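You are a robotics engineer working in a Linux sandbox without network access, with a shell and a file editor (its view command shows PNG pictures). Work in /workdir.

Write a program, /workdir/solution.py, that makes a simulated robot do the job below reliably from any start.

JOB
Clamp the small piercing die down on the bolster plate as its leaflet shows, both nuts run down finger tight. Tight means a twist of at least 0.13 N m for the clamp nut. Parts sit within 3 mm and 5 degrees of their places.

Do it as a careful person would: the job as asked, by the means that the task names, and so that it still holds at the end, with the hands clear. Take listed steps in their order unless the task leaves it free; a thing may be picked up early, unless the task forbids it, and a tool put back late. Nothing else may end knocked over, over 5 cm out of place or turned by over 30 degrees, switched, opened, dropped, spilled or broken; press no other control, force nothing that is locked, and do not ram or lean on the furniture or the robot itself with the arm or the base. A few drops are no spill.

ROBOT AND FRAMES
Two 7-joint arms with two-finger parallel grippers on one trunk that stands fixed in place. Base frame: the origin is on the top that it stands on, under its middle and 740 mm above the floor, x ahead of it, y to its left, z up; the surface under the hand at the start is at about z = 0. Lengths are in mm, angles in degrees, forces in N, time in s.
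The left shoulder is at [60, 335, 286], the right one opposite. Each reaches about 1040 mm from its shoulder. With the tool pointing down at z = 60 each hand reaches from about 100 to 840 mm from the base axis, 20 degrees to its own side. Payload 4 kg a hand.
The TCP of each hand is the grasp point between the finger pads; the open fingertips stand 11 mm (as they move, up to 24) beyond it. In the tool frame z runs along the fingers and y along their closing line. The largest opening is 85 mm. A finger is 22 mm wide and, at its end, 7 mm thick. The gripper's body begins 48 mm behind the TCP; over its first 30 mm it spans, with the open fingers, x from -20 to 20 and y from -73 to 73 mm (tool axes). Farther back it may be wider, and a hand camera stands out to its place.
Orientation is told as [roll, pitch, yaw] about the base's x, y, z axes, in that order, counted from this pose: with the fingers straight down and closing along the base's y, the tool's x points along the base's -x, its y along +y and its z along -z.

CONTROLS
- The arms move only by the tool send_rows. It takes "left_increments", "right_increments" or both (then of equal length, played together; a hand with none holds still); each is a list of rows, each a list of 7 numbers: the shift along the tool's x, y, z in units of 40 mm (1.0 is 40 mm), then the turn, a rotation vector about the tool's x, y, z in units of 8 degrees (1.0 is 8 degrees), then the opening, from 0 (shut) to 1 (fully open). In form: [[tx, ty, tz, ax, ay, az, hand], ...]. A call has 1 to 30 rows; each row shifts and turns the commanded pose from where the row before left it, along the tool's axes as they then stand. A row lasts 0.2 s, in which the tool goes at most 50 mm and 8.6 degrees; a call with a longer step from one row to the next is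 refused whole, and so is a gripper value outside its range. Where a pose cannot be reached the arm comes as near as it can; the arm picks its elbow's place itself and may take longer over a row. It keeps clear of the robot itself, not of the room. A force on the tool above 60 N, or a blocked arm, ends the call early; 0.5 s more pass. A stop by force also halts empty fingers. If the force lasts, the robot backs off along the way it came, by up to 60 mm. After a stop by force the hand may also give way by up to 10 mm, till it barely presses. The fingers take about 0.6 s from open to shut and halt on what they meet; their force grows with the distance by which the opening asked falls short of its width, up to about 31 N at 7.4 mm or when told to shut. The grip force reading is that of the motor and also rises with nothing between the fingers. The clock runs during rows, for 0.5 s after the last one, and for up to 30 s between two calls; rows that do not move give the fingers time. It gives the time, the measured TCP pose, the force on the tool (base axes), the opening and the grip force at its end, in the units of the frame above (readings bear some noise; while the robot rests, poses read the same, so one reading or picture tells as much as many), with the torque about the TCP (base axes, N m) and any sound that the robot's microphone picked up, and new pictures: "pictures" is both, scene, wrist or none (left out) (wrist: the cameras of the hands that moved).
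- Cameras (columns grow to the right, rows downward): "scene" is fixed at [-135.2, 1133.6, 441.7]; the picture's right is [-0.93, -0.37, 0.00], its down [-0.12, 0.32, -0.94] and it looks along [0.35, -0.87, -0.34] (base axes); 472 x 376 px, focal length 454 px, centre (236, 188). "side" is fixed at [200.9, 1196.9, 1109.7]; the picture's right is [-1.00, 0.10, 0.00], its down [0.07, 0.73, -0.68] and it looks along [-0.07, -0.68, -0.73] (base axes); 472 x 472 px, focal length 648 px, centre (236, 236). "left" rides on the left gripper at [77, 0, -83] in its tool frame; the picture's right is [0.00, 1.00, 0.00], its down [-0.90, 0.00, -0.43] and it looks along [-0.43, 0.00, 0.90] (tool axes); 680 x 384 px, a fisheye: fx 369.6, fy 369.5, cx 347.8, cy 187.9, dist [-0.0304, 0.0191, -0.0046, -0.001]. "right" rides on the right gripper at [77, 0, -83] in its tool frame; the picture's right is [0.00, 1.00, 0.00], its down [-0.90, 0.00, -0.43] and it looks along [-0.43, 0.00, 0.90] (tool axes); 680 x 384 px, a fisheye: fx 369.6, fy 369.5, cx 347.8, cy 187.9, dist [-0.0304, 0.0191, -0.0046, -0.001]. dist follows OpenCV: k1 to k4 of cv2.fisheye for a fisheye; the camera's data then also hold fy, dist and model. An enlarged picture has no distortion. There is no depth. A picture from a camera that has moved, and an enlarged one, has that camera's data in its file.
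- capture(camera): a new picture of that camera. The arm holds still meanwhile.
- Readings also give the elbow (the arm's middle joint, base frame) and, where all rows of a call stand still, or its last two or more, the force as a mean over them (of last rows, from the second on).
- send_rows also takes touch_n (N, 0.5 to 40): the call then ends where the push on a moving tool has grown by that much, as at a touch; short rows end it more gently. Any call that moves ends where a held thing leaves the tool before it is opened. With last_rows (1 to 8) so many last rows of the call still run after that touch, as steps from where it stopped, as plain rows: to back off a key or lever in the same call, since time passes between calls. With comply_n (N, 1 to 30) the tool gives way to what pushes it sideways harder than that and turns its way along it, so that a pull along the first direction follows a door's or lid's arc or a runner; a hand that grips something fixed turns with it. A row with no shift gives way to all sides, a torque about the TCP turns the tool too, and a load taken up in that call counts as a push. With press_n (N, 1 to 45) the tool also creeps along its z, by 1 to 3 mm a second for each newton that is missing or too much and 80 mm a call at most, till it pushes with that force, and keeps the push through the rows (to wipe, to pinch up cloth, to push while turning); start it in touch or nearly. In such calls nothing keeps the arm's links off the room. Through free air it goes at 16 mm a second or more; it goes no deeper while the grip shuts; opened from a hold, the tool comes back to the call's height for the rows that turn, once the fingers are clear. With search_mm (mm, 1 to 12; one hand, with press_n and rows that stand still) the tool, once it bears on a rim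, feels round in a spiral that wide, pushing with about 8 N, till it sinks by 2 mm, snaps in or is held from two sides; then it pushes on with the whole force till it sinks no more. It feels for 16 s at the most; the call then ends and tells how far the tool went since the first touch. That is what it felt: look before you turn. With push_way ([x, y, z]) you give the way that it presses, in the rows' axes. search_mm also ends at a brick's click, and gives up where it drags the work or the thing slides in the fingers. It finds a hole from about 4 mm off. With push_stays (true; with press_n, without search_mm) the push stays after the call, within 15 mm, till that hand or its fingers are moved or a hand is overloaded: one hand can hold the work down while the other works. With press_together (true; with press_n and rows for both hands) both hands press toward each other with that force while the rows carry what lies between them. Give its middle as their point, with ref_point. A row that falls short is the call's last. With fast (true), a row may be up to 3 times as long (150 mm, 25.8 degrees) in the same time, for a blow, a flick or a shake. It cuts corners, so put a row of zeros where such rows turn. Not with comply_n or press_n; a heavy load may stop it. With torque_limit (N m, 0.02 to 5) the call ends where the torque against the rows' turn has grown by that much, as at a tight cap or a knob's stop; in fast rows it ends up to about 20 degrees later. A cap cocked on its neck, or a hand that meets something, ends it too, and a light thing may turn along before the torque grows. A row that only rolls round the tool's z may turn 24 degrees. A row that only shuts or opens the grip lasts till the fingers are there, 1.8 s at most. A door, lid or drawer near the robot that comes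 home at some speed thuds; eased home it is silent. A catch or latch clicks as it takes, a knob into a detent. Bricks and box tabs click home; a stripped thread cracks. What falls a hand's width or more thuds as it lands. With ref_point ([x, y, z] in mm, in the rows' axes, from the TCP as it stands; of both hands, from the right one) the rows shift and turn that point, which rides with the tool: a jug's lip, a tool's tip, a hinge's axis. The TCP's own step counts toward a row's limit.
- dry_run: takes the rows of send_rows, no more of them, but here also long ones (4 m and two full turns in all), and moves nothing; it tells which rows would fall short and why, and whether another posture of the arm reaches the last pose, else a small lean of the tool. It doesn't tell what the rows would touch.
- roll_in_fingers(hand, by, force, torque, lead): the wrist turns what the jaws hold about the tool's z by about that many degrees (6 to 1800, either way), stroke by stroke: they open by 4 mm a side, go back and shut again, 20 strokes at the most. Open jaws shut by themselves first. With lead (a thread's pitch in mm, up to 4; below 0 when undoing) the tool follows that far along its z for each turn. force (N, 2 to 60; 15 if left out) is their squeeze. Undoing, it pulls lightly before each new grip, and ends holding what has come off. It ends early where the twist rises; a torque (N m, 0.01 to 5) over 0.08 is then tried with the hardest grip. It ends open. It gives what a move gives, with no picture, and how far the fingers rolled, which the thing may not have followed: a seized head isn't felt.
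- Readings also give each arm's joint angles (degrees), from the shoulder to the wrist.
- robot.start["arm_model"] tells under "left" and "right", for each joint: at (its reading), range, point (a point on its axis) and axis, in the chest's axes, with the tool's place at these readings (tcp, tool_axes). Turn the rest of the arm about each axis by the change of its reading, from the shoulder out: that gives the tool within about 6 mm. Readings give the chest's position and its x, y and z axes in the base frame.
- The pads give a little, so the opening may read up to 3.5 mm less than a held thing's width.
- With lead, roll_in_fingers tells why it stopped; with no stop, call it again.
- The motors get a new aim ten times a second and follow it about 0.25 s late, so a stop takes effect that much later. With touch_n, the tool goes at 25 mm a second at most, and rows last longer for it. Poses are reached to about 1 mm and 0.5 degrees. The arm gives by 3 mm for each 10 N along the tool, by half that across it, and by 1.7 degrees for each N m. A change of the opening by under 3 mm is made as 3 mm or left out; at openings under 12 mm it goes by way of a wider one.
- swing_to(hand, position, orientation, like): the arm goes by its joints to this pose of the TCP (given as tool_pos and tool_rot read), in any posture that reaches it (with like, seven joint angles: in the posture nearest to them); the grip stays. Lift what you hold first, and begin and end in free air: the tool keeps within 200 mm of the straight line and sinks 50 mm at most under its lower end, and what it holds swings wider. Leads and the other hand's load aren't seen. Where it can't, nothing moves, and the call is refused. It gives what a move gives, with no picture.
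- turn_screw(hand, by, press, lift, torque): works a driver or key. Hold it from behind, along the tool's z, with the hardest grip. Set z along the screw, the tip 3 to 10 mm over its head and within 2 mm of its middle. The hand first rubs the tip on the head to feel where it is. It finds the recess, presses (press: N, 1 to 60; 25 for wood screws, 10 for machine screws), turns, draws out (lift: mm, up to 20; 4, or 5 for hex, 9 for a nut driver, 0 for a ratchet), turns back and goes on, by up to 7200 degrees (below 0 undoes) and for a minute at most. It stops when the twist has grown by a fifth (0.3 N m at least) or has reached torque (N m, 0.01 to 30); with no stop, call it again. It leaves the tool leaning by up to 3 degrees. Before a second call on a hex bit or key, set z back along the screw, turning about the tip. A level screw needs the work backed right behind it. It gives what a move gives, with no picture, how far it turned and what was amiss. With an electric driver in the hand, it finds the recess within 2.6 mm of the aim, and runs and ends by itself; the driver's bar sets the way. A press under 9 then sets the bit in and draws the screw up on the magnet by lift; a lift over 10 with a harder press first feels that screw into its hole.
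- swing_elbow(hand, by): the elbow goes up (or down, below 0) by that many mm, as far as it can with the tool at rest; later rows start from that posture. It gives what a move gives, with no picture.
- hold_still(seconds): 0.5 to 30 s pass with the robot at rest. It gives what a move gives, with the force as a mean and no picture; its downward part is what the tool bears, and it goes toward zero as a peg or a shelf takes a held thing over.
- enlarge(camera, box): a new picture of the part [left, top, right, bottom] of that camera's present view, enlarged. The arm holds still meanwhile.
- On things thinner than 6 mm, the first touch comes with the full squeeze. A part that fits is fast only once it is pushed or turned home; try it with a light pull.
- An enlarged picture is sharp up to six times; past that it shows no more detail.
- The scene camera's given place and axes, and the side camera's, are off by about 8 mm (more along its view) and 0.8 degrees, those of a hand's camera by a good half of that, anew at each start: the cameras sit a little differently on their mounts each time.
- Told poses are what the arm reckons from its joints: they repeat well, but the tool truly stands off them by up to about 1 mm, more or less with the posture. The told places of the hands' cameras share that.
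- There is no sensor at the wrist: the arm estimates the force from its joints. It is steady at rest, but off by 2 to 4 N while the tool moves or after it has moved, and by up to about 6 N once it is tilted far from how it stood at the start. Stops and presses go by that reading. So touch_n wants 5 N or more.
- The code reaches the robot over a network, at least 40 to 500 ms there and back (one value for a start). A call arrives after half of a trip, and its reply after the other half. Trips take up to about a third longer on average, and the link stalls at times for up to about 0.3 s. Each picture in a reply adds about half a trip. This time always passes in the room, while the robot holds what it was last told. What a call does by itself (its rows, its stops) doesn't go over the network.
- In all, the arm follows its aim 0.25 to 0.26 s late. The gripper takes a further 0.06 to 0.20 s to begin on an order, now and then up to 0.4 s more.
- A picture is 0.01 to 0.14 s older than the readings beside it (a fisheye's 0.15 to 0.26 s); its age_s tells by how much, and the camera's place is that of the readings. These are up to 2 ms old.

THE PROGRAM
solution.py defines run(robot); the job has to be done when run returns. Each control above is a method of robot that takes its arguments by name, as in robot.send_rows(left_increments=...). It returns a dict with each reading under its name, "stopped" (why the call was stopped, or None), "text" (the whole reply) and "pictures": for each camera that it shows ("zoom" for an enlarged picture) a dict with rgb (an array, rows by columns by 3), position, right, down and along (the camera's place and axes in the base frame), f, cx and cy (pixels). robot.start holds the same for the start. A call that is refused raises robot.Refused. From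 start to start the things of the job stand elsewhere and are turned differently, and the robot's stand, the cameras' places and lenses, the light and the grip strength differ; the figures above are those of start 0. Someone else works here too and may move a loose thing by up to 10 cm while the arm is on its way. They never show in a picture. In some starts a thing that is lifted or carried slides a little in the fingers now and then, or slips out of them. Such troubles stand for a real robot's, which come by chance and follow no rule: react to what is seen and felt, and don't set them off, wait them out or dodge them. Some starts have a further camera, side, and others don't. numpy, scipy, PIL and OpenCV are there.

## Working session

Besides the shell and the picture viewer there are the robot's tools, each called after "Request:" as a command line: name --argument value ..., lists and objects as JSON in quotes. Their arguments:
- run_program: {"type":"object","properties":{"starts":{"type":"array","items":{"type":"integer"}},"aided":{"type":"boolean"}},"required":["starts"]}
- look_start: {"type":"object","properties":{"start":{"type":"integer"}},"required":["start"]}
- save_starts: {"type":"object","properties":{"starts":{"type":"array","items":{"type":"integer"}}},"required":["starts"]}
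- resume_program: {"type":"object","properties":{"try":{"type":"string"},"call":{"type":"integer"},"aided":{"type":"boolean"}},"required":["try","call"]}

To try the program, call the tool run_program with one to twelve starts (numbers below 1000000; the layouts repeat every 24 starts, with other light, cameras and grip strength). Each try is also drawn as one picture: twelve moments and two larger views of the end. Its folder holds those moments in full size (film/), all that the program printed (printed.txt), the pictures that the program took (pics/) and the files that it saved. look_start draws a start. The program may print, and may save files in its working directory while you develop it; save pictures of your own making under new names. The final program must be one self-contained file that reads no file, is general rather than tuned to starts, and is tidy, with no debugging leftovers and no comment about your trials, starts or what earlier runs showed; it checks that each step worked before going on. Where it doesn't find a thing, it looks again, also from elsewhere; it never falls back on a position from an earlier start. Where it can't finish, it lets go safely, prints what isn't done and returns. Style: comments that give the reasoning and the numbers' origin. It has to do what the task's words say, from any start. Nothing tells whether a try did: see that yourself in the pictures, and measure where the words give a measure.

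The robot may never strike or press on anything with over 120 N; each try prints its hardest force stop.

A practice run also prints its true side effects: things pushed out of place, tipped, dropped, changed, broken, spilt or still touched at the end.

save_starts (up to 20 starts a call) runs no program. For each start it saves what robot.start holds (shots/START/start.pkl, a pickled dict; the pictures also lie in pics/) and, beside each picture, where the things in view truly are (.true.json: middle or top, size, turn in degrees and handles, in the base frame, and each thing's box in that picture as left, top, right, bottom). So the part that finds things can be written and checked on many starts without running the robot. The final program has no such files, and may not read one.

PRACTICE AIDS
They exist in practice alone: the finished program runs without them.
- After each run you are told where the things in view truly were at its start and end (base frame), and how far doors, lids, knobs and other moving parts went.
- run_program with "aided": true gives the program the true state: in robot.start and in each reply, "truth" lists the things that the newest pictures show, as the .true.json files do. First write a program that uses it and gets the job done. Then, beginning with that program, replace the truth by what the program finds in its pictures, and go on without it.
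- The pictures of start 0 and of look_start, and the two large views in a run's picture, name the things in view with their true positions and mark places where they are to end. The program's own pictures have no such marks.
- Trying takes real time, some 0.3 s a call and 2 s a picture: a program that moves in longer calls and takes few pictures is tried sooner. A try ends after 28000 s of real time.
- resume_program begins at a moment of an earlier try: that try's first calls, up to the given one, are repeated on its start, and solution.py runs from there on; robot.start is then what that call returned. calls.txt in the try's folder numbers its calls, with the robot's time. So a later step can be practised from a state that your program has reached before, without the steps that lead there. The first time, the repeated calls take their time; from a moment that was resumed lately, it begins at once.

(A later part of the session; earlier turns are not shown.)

```bash
cd /workdir && dev/build.sh && wc -l src/*.py solution.py && cat dev/build.sh
```

```text
   155 src/a_geometry.py
   177 src/b_shapes.py
   258 src/c_vision.py
   274 src/d_arm.py
   201 src/e_bench.py
   220 src/f_plan.py
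   535 src/g_job.py
  1854 solution.py
  3674 total
#!/bin/bash
# dev build: with notes.  'final' strips the note() lines.
cd /workdir
if [ "$1" == final ]; then cat src/[a-z]_*.py | grep -v '^ *note(' > solution.py; else cat src/[a-z]_*.py dev/notes.py "$@" > solution.py; fi
```

```bash
cd /workdir && cat src/a_geometry.py src/b_shapes.py
```

```text
"""Clamp the piercing die on the bolster plate, in the order of the leaflet.

Everything is found with the hand cameras by fitting the known outlines of the
parts to edges in the pictures.  Lengths are in mm, angles in degrees, forces
in N; a pose is a 4 x 4 matrix, in the base frame unless said otherwise.
"""
import collections
import contextlib
import copy
import functools
import itertools

import cv2
import numpy as np
from scipy.spatial.transform import Rotation

inv, norm = np.linalg.inv, np.linalg.norm


class Trouble(Exception):
    """A step has not worked; the message says what was seen or felt."""


# ---------------------------------------------------------------- geometry

def pose(position=(0, 0, 0), rotation=np.eye(3)):
    matrix = np.eye(4)
    matrix[:3, :3], matrix[:3, 3] = rotation, position
    return matrix


def turn(vector):
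    return Rotation.from_rotvec(vector, degrees=True).as_matrix()


def turn_vector(rotation):
    return Rotation.from_matrix(rotation[:3, :3]).as_rotvec(degrees=True)


def flat(x=0.0, y=0.0, z=0.0, yaw=0.0):
    return pose((x, y, z), turn([0, 0, yaw]))


def nudge(six):
    """A small change of pose: three shifts and a rotation vector."""
    return pose(six[:3], turn(six[3:6]))


def raised(matrix, height):
    return flat(z=height) @ matrix


def apply(matrix, points):
    return np.asarray(points, float) @ matrix[:3, :3].T + matrix[:3, 3]


def yaw_of(matrix):
    return np.degrees(np.arctan2(matrix[1, 0], matrix[0, 0]))


def tilt_of(matrix):
    """Angle between the z axis of a pose and the vertical."""
    return np.degrees(np.arccos(min(1.0, abs(matrix[2, 2]))))


def apart(first, second):
    """Distance between two poses as seen from above."""
    return norm(first[:2, 3] - second[:2, 3])


def wrap(angle, period=360.0):
    return (angle + period / 2) % period - period / 2


# Outlines are arrays of rows [x, y, z, tx, ty, tz]: points with their tangents.

def line(start, end, spacing=2.0):
    start, end = np.array(start, float), np.array(end, float)
    length = norm(end - start)
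    count = max(1, round(length / spacing))
    points = start + np.outer((np.arange(count) + 0.5) / count, end - start)
    return np.c_[points, np.tile((end - start) / length, (count, 1))]


def arc(x, y, z, radius, first=0.0, last=360.0, spacing=1.2):
    count = round(np.radians(last - first) * radius / spacing)
    angle = np.radians(first + (last - first) * (np.arange(count) + 0.5) / count)
    cos, sin, zero = np.cos(angle), np.sin(angle), np.zeros(count)
    return np.c_[x + radius * cos, y + radius * sin, z + zero, -sin, cos, zero]


def polygon(corners, z, spacing=2.0):
    return np.vstack([line((*a, z), (*b, z), spacing)
                      for a, b in zip(corners, np.roll(corners, -1, axis=0))])


def uprights(corners, bottom, top, spacing=2.0):
    return np.vstack([line((*corner, bottom), (*corner, top), spacing) for corner in corners])


def wall(corners, bottom, top, chamfer, spacing=2.0):
    """The three edges that a chamfered wall shows from above; corners(inset) gives its outline."""
    return np.vstack([polygon(corners(inset), z, spacing)
                      for inset, z in ((chamfer, top), (0, top - chamfer), (0, bottom + chamfer))])


def rim(x, y, radius, top, chamfer, spacing=1.2):
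    """The two edges of a chamfered hole, or of a round top if the chamfer is below 0."""
    return np.vstack([arc(x, y, top, radius + chamfer, spacing=spacing),
                      arc(x, y, top - abs(chamfer), radius, spacing=spacing)])


def oblong(half_x, half_y, cut=0.0):
    """Corners of a rectangle, anticlockwise, with its corners cut off if asked."""
    if not cut:
        return np.array([(half_x, half_y), (-half_x, half_y), (-half_x, -half_y), (half_x, -half_y)])
    half = [(half_x, half_y - cut), (half_x - cut, half_y), (cut - half_x, half_y), (-half_x, half_y - cut)]
    return np.vstack([half, -np.array(half)])


def regular(radius, sides=16):
    angle = np.radians(np.arange(sides) * 360.0 / sides)
    return radius * np.c_[np.cos(angle), np.sin(angle)]


def prism(corners, bottom, top, at=(0, 0)):
    """A convex upright solid as rows [nx, ny, nz, d]; inside, n . p <= d."""
    corners = np.asarray(corners, float) + at
    side = np.roll(corners, -1, axis=0) - corners
    normals = side[:, ::-1] * [1, -1] / norm(side, axis=1)[:, None]
    walls = np.c_[normals, np.zeros(len(corners)), (normals * corners).sum(axis=1)]
    return np.vstack([walls, [0, 0, 1, top], [0, 0, -1, -bottom]])


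def moved_solids(matrix, solids):
    moved = []
    for solid in solids:
        normals = solid[:, :3] @ matrix[:3, :3].T
        moved.append(np.c_[normals, solid[:, 3] + normals @ matrix[:3, 3]])
    return moved


def hidden(points, eye, solids, margin):
    """Which points an eye cannot see for the solids, each grown by the margin."""
    blocked = np.zeros(len(points), bool)
    for solid in solids:
        room = solid[:, 3] + margin - points @ solid[:, :3].T
        rate = (eye - points) @ solid[:, :3].T
        share = room / np.where(abs(rate) < 1e-9, 1e-9, rate)
        enters = np.where(rate <= -1e-9, share, 0).max(axis=1)
        leaves = np.where(rate > -1e-9, share, 1).min(axis=1)
        blocked |= enters < leaves
    return blocked


# ---------------------------------------------------------------- the things

class Shape:
    """A thing in its own frame: origin under its middle, x along it, z up.

    edges   the outlines that show in a picture; those at the height `level` are searched for
    posts   upright cylinders (x, y, radius, bottom, top), whose outline depends on the eye
    solids  convex bodies that hide what lies behind them
    size    length, width and height
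    period  the turn after which it looks the same (0: round)
    hue     the colour of its top, and `paint`, some points that have that colour
    grips   (direction of closing, width there) for each way to take it
    tip     height of the fingertips over its foot in a grip
    """

    def __init__(self, name, size, period, level, edges, solids, paint, hue="grey",
                 posts=(), grips=(), tip=0.0):
        self.name, self.size, self.period, self.level = name, np.array(size, float), period, level
        self.edges, self.solids, self.posts = np.vstack(edges), solids, posts
        self.hue, self.paint, self.grips, self.tip = hue, paint[:, :3], grips, tip
        self.radius = norm(self.size[:2]) / 2 if period else self.size[0] / 2
        self.height = self.size[2]
        self.mass = 5.2e-6 * self.size.prod()           # kg: steel that fills two thirds of its box
        self.middle = np.array([0, 0, self.height / 2])
        self.corners = self.middle + self.size * list(itertools.product((-0.5, 0.5), repeat=3))
        self.part = self

    def outline(self, eye):
        """The edges that an eye at this point of the thing's frame can see."""
        edges = [self.edges]
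        for x, y, radius, bottom, top in self.posts:
            away = eye[:2] - (x, y)
            spread = np.arccos(min(1.0, radius / norm(away)))
            for angle in np.arctan2(away[1], away[0]) + np.array([spread, -spread]):
                foot = (x + radius * np.cos(angle), y + radius * np.sin(angle))
                edges.append(line((*foot, bottom), (*foot, top)))
        edges = np.vstack(edges)
        return edges[~hidden(edges[:, :3], eye, self.solids, -0.7)]

    def marks(self, eye):
        """What is searched for in a picture that is laid out at the height `level`."""
        return self.edges[abs(self.edges[:, 2] - self.level) < 0.3]

    def spheres(self, place):
        """Its top edges as spheres of no size, for keeping the hand clear of it."""
        points = apply(place, self.edges[self.edges[:, 2] > self.level - 2][::2, :3])
        return np.c_[points, np.zeros(len(points))]


class Fallen(Shape):
    """A part that lies on its side, turned a quarter about its x.  Both of its ends are alike,
    so it has two `frames`: its own pose in this one, with its top toward -y and toward +y."""

    def __init__(self, part, upper):
        length, width, height = part.size
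        self.frames = [flat(yaw=yaw) @ pose((0, height / 2, width / 2), turn([90, 0, 0])) for yaw in (0, 180)]
        super().__init__(part.name, (length, height, width), 180, (upper + width) / 2,
                         edges=[polygon(oblong(length / 2, height / 2), width)],
                         solids=moved_solids(self.frames[0], part.solids),
                         paint=arc(0, 0, 0.7 * width, width / 4, spacing=3), hue=part.hue,
                         grips=[(0, length), (180, length), (90, height), (270, height)], tip=1.5)
        self.part, self.upper = part, upper

    def outline(self, eye):
        frame = self.frames[int(eye[1] > 0)]
        edges = self.part.outline(apply(inv(frame), eye))
        return np.c_[apply(frame, edges[:, :3]), edges[:, 3:] @ frame[:3, :3].T]

    def marks(self, eye):
        """Its edges above the height `upper`, cast on that level as the eye sees them."""
        edges = self.outline(eye)
        edges = edges[edges[:, 2] > self.upper]
        rays = edges[:, :3] - eye
        return np.c_[eye + rays * (self.level - eye[2]) / rays[:, 2:], edges[:, 3:] - rays * edges[:, 5:] / rays[:, 2:]]


def hairpin(inset):
    """Corners of a strap: two legs of 10 mm with a slot of 14 mm between them, and the bend at +x."""
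    outer, inner = (regular(radius)[np.r_[12:16, 0:5]] + (38, 0) for radius in (17 - inset, 7 + inset))
    end = inset - 55
    return np.vstack([(end, inset - 17), outer, (end, 17 - inset), (end, 7 + inset), inner[::-1], (end, -7 - inset)])


# All sizes are those of the real parts.  Both edges of each chamfer are given: with
# only one, a part seems larger or smaller, and so nearer or farther, than it is.
SIGNS = [(a, b) for a in (1, -1) for b in (1, -1)]
PLATE_TOP, DOWEL_TOP, STUD_TOP = 24.0, 62.0, 101.0
DOWEL_X, DOWEL_Y, STUD_X, RING_X = 36.0, 20.0, 82.0, 140.0
PITCH = 1.75                           # M12 studs

BOLSTER = Shape(
    "bolster plate", (340, 120, PLATE_TOP), 180, PLATE_TOP,
    edges=[polygon(oblong(169.3, 26.15) + (0, side * 33.15), PLATE_TOP, 4.0) for side in (1, -1)]
    + [arc(a * RING_X, 0, PLATE_TOP, radius, 90 * b - 62, 90 * b + 62, 2.5)
       for a, b in SIGNS for radius in (20.4, 23.55)]
    + [arc(a * DOWEL_X, b * DOWEL_Y, DOWEL_TOP, 2.3) for a, b in SIGNS]
    + [arc(a * STUD_X, 0, STUD_TOP, 4.95) for a in (1, -1)],
    solids=[prism(oblong(168, 58), 0, PLATE_TOP - 2)]
    + [prism(regular(4), PLATE_TOP, DOWEL_TOP - 3, (a * DOWEL_X, b * DOWEL_Y)) for a, b in SIGNS]
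    + [prism(regular(6), PLATE_TOP, STUD_TOP - 1, (a * STUD_X, 0)) for a in (1, -1)],
    paint=polygon(oblong(100, 45), PLATE_TOP, 20),
    posts=[(a * DOWEL_X, b * DOWEL_Y, 3.95, PLATE_TOP + 4, DOWEL_TOP - 6) for a, b in SIGNS]
    + [(a * STUD_X, 0, 5.9, PLATE_TOP + 4, STUD_TOP - 3) for a in (1, -1)])

RISER = Shape(
    "riser block", (68, 22, 26), 180, 26,
    edges=[wall(lambda inset: oblong(34 - inset, 11 - inset), 0, 26, 0.5), uprights(oblong(34, 11), 1, 25),
           rim(DOWEL_Y, 0, 4.4, 26, 0.5), rim(-DOWEL_Y, 0, 4.4, 26, 0.5)],
    solids=[prism(oblong(34, 11), 0, 26)], paint=polygon(oblong(30, 7.5), 26, 5),
    grips=[(90, 22), (270, 22), (0, 68), (180, 68)], tip=4)

DIE = Shape(
    "piercing die", (124, 56, 29), 180, 12,
    edges=[wall(lambda inset: oblong(62 - inset, 28 - inset, 3), 0, 12, 0.5),
           wall(lambda inset: oblong(27 - inset, 25 - inset, 2), 11.5, 29, 0.5), rim(0, 0, 7.8, 29, 0.5)]
    + [rim(a * DOWEL_X, b * DOWEL_Y, 4.4, 12, 0.5) for a, b in SIGNS]
    + [rim(a * 18, b * 16, 3.4, 29, 0.5) for a, b in SIGNS],
    solids=[prism(oblong(62, 28), 0, 12), prism(oblong(27, 25), 0, 29)],
    hue="yellow", paint=np.vstack([arc(x, 0, 12, 8, spacing=4) for x in (50, -50)]),
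    grips=[(90, 50), (270, 50), (0, 54), (180, 54)], tip=14)      # by the block, over the shoe

HEEL = Shape(
    "heel block", (36, 36, 38), 0, 37,
    edges=[rim(0, 0, 18, 38, -1), arc(0, 0, 1, 18)],
    solids=[prism(regular(18, 24), 0, 37)], posts=[(0, 0, 18, 3, 35)],
    hue="red", paint=arc(0, 0, 38, 12, spacing=4),
    grips=[(angle, 36) for angle in range(0, 360, 15)], tip=10)

STRAP = Shape(
    "hairpin strap", (110, 34, 12), 360, 12,
    edges=[wall(hairpin, 0, 12, 0.8)],
    solids=[prism(oblong(49, 5), -1, 12, (-6, y)) for y in (12, -12)]
    + [prism(regular(5, 8), -1, 12, at) for at in arc(38, 0, 0, 12, -90, 90, 4)[:, :2]],
    paint=polygon(oblong(45, 12), 12, 10),
    grips=[(90, 34), (270, 34)], tip=1.5)

WASHER = Shape(
    "clamp washer", (32, 32, 6), 0, 6,
    edges=[rim(0, 0, 16, 6, -0.4), rim(0, 0, 6.5, 6, 0.4, 0.8), arc(0, 0, 0.4, 16)],
    solids=[prism(regular(16, 24), 0, 6)], paint=arc(0, 0, 6, 11, spacing=4),
    grips=[(angle, 32) for angle in range(0, 360, 15)], tip=1)

NUT = Shape(
    "clamp nut", (22, 19, 18), 60, 18,                            # a corner is at +x
    edges=[wall(lambda inset: regular(11 - 1.15 * inset, 6), 0, 18, 1.05, 1.2), rim(0, 0, 6.3, 18, 1.05, 0.8),
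           uprights(regular(11, 6), 1, 17, 1.2)],
    solids=[prism(regular(10.97, 6), 0, 16.6)], hue="yellow", paint=arc(0, 0, 18, 8.3, spacing=3),
    # Across the flats, or somewhat askew where there is no room for that.
    grips=[(angle, 21.94 * np.cos(np.radians(wrap(angle, 60)))) for angle in range(0, 360, 10) if angle % 60],
    tip=3)

# These are about as tall as they are wide, and may land on their side if they slip from the fingers.
FALLEN = {RISER: Fallen(RISER, 21), HEEL: Fallen(HEEL, 12), NUT: Fallen(NUT, 8)}

# Each washer lies on a rib of this rest, so that fingers can reach below it.
REST = Shape(
    "washer rest", (100, 40, 12), 180, 12,
    edges=[polygon(oblong(7, 20) + (x, 0), 12, 1.0) for x in (27, -27)],
    solids=[prism(oblong(7, 20), 0, 12, (x, 0)) for x in (27, -27)], paint=arc(0, 0, 4, 8))
REST_FLOOR, RIB_SPACING = 4.0, 54.0

# The sheet of the job next door overhangs its stand at the height of the hand's knuckles.
BLANK = Shape(
    "trial blank", (185, 120, 41), 180, 41,
    edges=[polygon(oblong(92.5, 60), 41, 4.0)], solids=[prism(oblong(92.5, 60), 0, 41)],
    paint=polygon(oblong(70, 40), 41, 20))

# The leaflet is a folded card.  One half lies on the bench, the other leans back over it from the
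# fold, which is its origin.
FACE_TOP = np.array([149.0, 0.0, 265.0])
LEAFLET = Shape(
    "leaflet", (193, 420, 265), 360, 0,
    edges=[line((0, -210, 0), (0, 210, 0), 6)]
    + [line((0, y, 0), np.add(end, (0, y, 0)), 6) for y in (210, -210) for end in (FACE_TOP, (193, 0, 0))],
    solids=moved_solids(nudge((0, 0, 0, 90, 0, 0)), [prism([(0, 0), (4, 0), (153, 265), (149, 265)], -210, 210)]),
    paint=line((0, -200, 0), (0, 200, 0), 40))
```

```bash
cd /workdir && cat src/c_vision.py
```

```text
# ---------------------------------------------------------------- seeing

# Brightness, red against green and yellow against blue.  The bench is green and the
# steel is not, so the second finds edges where both are equally bright.
OPPONENTS = np.array([[0.58, 1.75, 0.5], [0.58, -1.75, 0.5], [0.58, 0.0, -1.0]], np.float32)


def hue_of(rgb, least=0.33):
    """For each pixel: "red", "yellow" or "grey" (which takes in the green bench)."""
    red, green, blue = np.moveaxis(np.log(rgb + 6), -1, 0)
    # Paint and brass have about twice as much red as blue, or 1.5 times in glare; no colour
    # cast comes near that.  Green goes with the blue in red paint, with the red in the others.
    return np.where(red - blue < least, "grey", np.where(red - green > 1.5 * (green - blue), "red", "yellow"))


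class Shot:
    """An enlarged picture (a plain pinhole view) and where the hand stood for it."""

    def __init__(self, picture, tool, mount, fingers):
        self.rgb = picture["rgb"].astype(np.float32)
        # The lens blurs light, not pixel values: only in linear light is an edge where it is steepest.
        self.light = cv2.GaussianBlur((self.rgb / 255) ** 2.2, (0, 0), 1.0) @ OPPONENTS
        self.focal = picture["f"]
        self.centre = np.array([picture["cx"], picture["cy"]]) - 0.5    # counted from pixel middles
        self.tool, self.mount = tool, mount
        self.screens = moved_solids(tool, fingers)      # whatever is known to block the view

    @property
    def camera(self):
        return self.tool @ self.mount

    def behind(self, solids):
        """The same shot, with more things known to block the view."""
        shot = copy.copy(self)
        shot.screens = self.screens + solids
        return shot

    def pixels(self, seen):
        """Pixels of points given in the camera's frame."""
        return self.centre + self.focal * seen[..., :2] / np.maximum(seen[..., 2:], 1.0)

    def inside(self, pixels, border):
        return ((pixels > border) & (pixels < np.array(self.rgb.shape[1::-1]) - 1 - border)).all(axis=-1)

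    def grain(self, point):
        """Millimetres to a pixel at a point."""
        return max(apply(inv(self.camera), point)[2], 60.0) / self.focal

    def plan_view(self, level, low, high, step):
        """The picture laid out on a level plane (rows along y), and where that is valid."""
        x, y = np.meshgrid(np.arange(low[0], high[0], step), np.arange(low[1], high[1], step))
        points = np.dstack([x, y, np.full(x.shape, level)])
        pixels = self.pixels(apply(inv(self.camera), points)).astype(np.float32)
        blur = max(0.6, 0.45 * step / self.grain(points[len(x) // 2, x.shape[1] // 2]))
        view = cv2.remap(cv2.GaussianBlur(self.rgb, (0, 0), blur), pixels, None, cv2.INTER_LINEAR)
        some = points[::4, ::4]
        free = ~hidden(some.reshape(-1, 3), self.camera[:3, 3], self.screens, 1.5).reshape(some.shape[:2])
        free = np.kron(free, np.ones((4, 4), bool))[:len(x), :x.shape[1]]
        return view, free & self.inside(pixels, 2) & (norm(points - self.camera[:3, 3], axis=2) < 620)

    def hues(self, points):
        """The colour at each point that is in view."""
        pixels = self.pixels(apply(inv(self.camera), points))
        pixels = pixels[self.inside(pixels, 0) & ~hidden(points, self.camera[:3, 3], self.screens, 0)]
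        return hue_of(self.rgb[tuple(np.round(pixels[:, ::-1]).astype(int).T)])

    def edges_across(self, pixels, normals, reach):
        """Along each normal: the offset in pixels of the best edge within reach, and its strength."""
        offsets = np.arange(-reach - 1, reach + 1.01, 0.5)
        tangents = normals[:, ::-1] * [1, -1]
        across = pixels[:, None] + normals[:, None] * offsets[:, None]
        profile = np.mean([cv2.remap(self.light, (across + k * tangents[:, None]).astype(np.float32),
                                     None, cv2.INTER_CUBIC) for k in (-2, 0, 2)], axis=0)
        slope = norm(profile[:, 2:] - profile[:, :-2], axis=2)
        before, middle, after = slope[:, :-2], slope[:, 1:-1], slope[:, 2:]
        # Steps are weighed against the brightness, so that edges in shadow count too.
        peaks = middle * ((middle > before) & (middle >= after)) / (abs(profile[:, 2:-2, 0]) + 0.01) ** 0.75
        offsets = offsets[2:-2]
        best = np.arange(len(peaks)), np.argmax(peaks * np.exp(-(offsets / reach) ** 2), axis=1)
        bend = np.minimum(before[best] - 2 * middle[best] + after[best], -1e-9)
        return offsets[best[1]] + np.clip(0.25 * (before[best] - after[best]) / bend, -0.5, 0.5), peaks[best]


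def edge_field(view, valid):
    """Edge directions as doubled angles: unit length at clear edges of either sign, else short.

    Steel shows dark or bright as the glare falls, so only directions can be relied on.
    """
    image = np.log(view + 12) @ OPPONENTS
    dx, dy = (cv2.Sobel(image, cv2.CV_32F, *order) / 8 for order in ((1, 0), (0, 1)))
    field = np.dstack([(dx * dx - dy * dy).sum(axis=2), 2 * (dx * dy).sum(axis=2)])
    power = norm(field, axis=2)
    valid = cv2.erode(valid.astype(np.uint8), np.ones((3, 3))) > 0
    floor = max(6 * np.median(power[valid]), 4e-4) if valid.any() else 1.0     # well over the grain
    return (field * (valid / (power + floor))[..., None]).astype(np.float32)


def search(shot, shape, low, high, step, floor=0.0, count=4):
    """The best places of a level shape with its middle between two corners: [(score, pose)]."""
    fallen = shape is not shape.part
    pad = int((shape.radius + fallen * shape.height / 3) / step) + 3
    low, high = np.array(low, float), np.array(high, float)
    field = edge_field(*shot.plan_view(floor + shape.level, low - pad * step, high + pad * step, step))
    # Each turn tried moves the far end by at most two grid steps from the one before.
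    turns = np.linspace(0, shape.period, int(np.radians(shape.period) * shape.radius / (2 * step)) + 1, False)
    score = np.full(np.array(field.shape[:2]) - 2 * pad, -1.0, np.float32)
    yaws, found = np.zeros_like(score), []
    for yaw in turns:
        marks = shape.marks(apply(inv(flat(*(low + high) / 2, floor, yaw)), shot.camera[:3, 3]))
        points, tangents = apply(flat(yaw=yaw), marks[:, :3]), apply(flat(yaw=yaw), marks[:, 3:])
        doubled = 2 * np.arctan2(tangents[:, 0], -tangents[:, 1])
        ways = np.c_[np.cos(doubled), np.sin(doubled)]
        # A fallen part shows mostly parallel edges; without their mean, mere stripes do not match it.
        weights = ways - fallen * ways.mean(axis=0)
        template = np.zeros((2 * pad + 1, 2 * pad + 1, 2), np.float32)
        cells = np.clip(np.round(points[:, :2] / step).astype(int), -pad, pad) + pad
        np.add.at(template, (cells[:, 1], cells[:, 0]), weights / (weights * ways).sum())
        match = cv2.matchTemplate(field, template, cv2.TM_CCORR)
        yaws[match > score] = yaw
        score = np.maximum(score, match)
    for _ in range(count):
        row, column = np.unravel_index(np.argmax(score), score.shape)
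        found.append((float(score[row, column]), flat(*(low + step * np.array([column, row])), floor,
                                                      yaws[row, column])))
        cv2.circle(score, (int(column), int(row)), int(0.45 * shape.size[1] / step) + 1, -1.0, -1)
    return found


def patches(shot, shape, low, high, step, floor):
    """Places between two corners where a patch of a shape's colour and size shows, however it lies."""
    view, valid = shot.plan_view(floor + shape.height / 2, low, high, step)
    # The washers' brown rest is nearly yellow, but duller than this.
    _, _, stats, middles = cv2.connectedComponentsWithStats((hue_of(view, 0.5) == shape.hue).astype(np.uint8))
    areas = stats[:, cv2.CC_STAT_AREA] * step ** 2 / (shape.size[0] * shape.size[1])
    return [flat(*(low + step * middle), floor) for middle, area in zip(middles[1:], areas[1:])
            if 0.35 < area < 3 and valid[int(middle[1]), int(middle[0])]]


def align(shots, shape, arrange, spread, reaches):
    """Fit a shape's outline to the edges in some shots.

    arrange(x, shot) gives the poses of thing and camera for the unknowns x, which start
    at zero and are expected within `spread`.  Edges are sought within each of the
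    `reaches` (mm) in turn.  Returns x and the share of the outline that found an edge.
    """
    spread = np.array(spread, float)
    x = np.zeros(len(spread))

    def project(x, shot, points):
        thing, camera = arrange(x, shot)
        return shot.pixels(apply(inv(camera) @ thing, points))

    for reach in reaches:
        slopes, misses, scales, tried = [], [], [], 0
        for shot in shots:
            thing, camera = arrange(x, shot)
            edges = shape.outline(apply(inv(thing), camera[:3, 3]))
            grain = shot.grain(apply(thing, shape.middle))
            span = float(np.ceil(max(2.0, reach / grain)))
            edges = edges[shot.inside(project(x, shot, edges[:, :3]), span + 4)
                          & ~hidden(apply(thing, edges[:, :3]), camera[:3, 3], shot.screens, 0.6)]
            if not len(edges):
                continue
            pixels = project(x, shot, edges[:, :3])
            normals = (project(x, shot, edges[:, :3] + 0.1 * edges[:, 3:]) - pixels)[:, ::-1] * [1, -1]
            normals /= norm(normals, axis=1)[:, None] + 1e-9
            offset, strength = shot.edges_across(pixels, normals, span)
            clear = strength > 0.03
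            slope = [((project(x + 0.01 * unit, shot, edges[:, :3]) - pixels) * normals).sum(axis=1) * 100
                     for unit in np.eye(len(x))]
            # An edge is good to half a pixel or half its chamfer, whichever is more.
            noise = max(0.5, 0.25 / grain)
            slopes.append(np.transpose(slope)[clear] / noise)
            misses.append(offset[clear] / noise)
            scales.append(np.full(clear.sum(), max(1.0, span / noise / 3)))
            tried += len(edges)
        if tried < 12:
            return x, 0.0
        slopes, misses, scales = np.vstack(slopes), np.concatenate(misses), np.concatenate(scales)
        change = np.zeros(len(x))
        for _ in range(6):
            # Outliers fade out, and neighbours err alike, so about eight points count as one.
            weight = 1 / (1 + ((misses - slopes @ change) / scales) ** 2) ** 2 / (8 * scales ** 2)
            change = np.linalg.solve(slopes.T * weight @ slopes + np.diag(spread ** -2.0),
                                     slopes.T * weight @ misses - x / spread ** 2)
        x = x + change
    return x, float((abs(misses - slopes @ change) < 1.8).sum() / tried)


NARROWING = (3, 2, 1.2, 0.8, 0.4)           # down to less than the width of a chamfer


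def refine(shots, shape, guess, spread, reaches=NARROWING):
    """The pose of a thing near a guess, and the share of its outline that was seen there."""
    middle = pose(shape.middle)
    x, share = align(shots, shape, lambda x, shot: (guess @ middle @ nudge(x) @ inv(middle), shot.camera),
                     spread, reaches)
    return guess @ middle @ nudge(x) @ inv(middle), share


ON_TABLE = (3, 3, 0.01, 0.01, 0.01, 4)      # spread of a pose that is known to stand level
AT_ANY_HEIGHT = (3, 3, 6, 0.01, 0.01, 4)    # of one that may have fallen on something
ANYHOW = (4, 4, 6, 8, 8, 4)                 # and of one that may lean on it


def best_fit(shots, shape, guess, spread=ON_TABLE, reaches=NARROWING):
    """Like refine.  A strap's top can be as dull as the bench, and the search then takes its
    lower edges for its upper ones; so it is also tried a little aside, and end for end."""
    guesses = [guess]
    if shape is STRAP:
        guesses = [guess @ flat(x, y, 0, yaw) for yaw in (0, 180)
                   for x, y in ((0, 0), (0, 8), (0, -8), (8, 0), (-8, 0))]
    return max((refine(shots, shape, guess, spread, reaches) for guess in guesses), key=lambda fit: fit[1])


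def right_colour(shot, shape, place):
    """Whether a thing there has the shape's colour, and a coloured one ends where it should."""
    own = shot.hues(apply(place, shape.paint))
    if not len(own) or (own == shape.hue).mean() < 0.6:
        return False
    around = shot.hues(apply(place, arc(0, 0, shape.level, 1.6 * shape.radius + 6, spacing=6)[:, :3]))
    return shape.hue == "grey" or (around == shape.hue).sum() < 0.4 * len(around)


def find_leaflet(shots):
    """The pose of the leaflet, found by its fold: a white strip that ends at dark bench."""
    step, pad = 3.0, np.array([24, 90])
    low, high = np.array([400.0, 0.0]), np.array([620.0, 420.0])
    views = [shot.plan_view(2.0, low - pad * step, high + pad * step, step) for shot in shots]
    white = sum(valid * np.clip(np.log(view.min(axis=2) / 60 + 0.01), 0, 0.8) for view, valid in views)
    white = (white / np.maximum(sum(valid for _, valid in views), 1)).astype(np.float32)
    grid = np.dstack(np.meshgrid(*(step * np.arange(-n, n + 1) for n in pad), 0))
    best = (-np.inf, None)
    for yaw in np.arange(-14, 14.1, 1.0):
        x, y, _ = np.moveaxis(abs(apply(flat(yaw=-yaw), grid) * [1, 1, 0] + [100, 0, 0]), 2, 0)
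        behind, before, within = abs(x - 106) < 5, abs(x - 94) < 5, y < LEAFLET.size[1] / 2
        template = (behind & within) * 1.0 - (before & within) - (behind & ~within & (y < 250))
        _, score, _, cell = cv2.minMaxLoc(cv2.matchTemplate(
            white, (template / (behind & within).sum()).astype(np.float32), cv2.TM_CCORR))
        best = max(best, (score, flat(*(low + step * np.array(cell)), 0, yaw)), key=lambda pair: pair[0])
    return refine(shots, LEAFLET, best[1], (3, 8, 0.01, 0.01, 0.3, 1), (12, 9, 7, 5, 4, 3, 2))[0]


def calibrate(shots, guess):
    """The camera's place on the hand and the bolster's pose, from views of it at several yaws.

    An error of the mount turns with the hand, an error of the bolster's pose does not.
    Returns both and the share of the outline that fits them.
    """
    finds = [search(shot, BOLSTER, guess[:2, 3] - 24, guess[:2, 3] + 24, 2.0, count=1)[0][1] for shot in shots]
    yaw = yaw_of(guess) + np.median([wrap(yaw_of(find) - yaw_of(guess), 180) for find in finds])
    guess = flat(*np.mean(finds, axis=0)[:2, 3], 0, yaw)
    spread = (4, 4, 4, 0.6, 0.6, 0.6) + (3, 3, 0.3, 0.1, 0.1, 1.5)      # the bench top is at z = 0
    x, share = align(shots, BOLSTER, lambda x, shot: (guess @ nudge(x[6:]), shot.tool @ CAMERA @ nudge(x[:6])),
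                     spread, (9, 7, 5, 4, 3, 2, 1.2, 0.8))
    return CAMERA @ nudge(x[:6]), guess @ nudge(x[6:]), share
```

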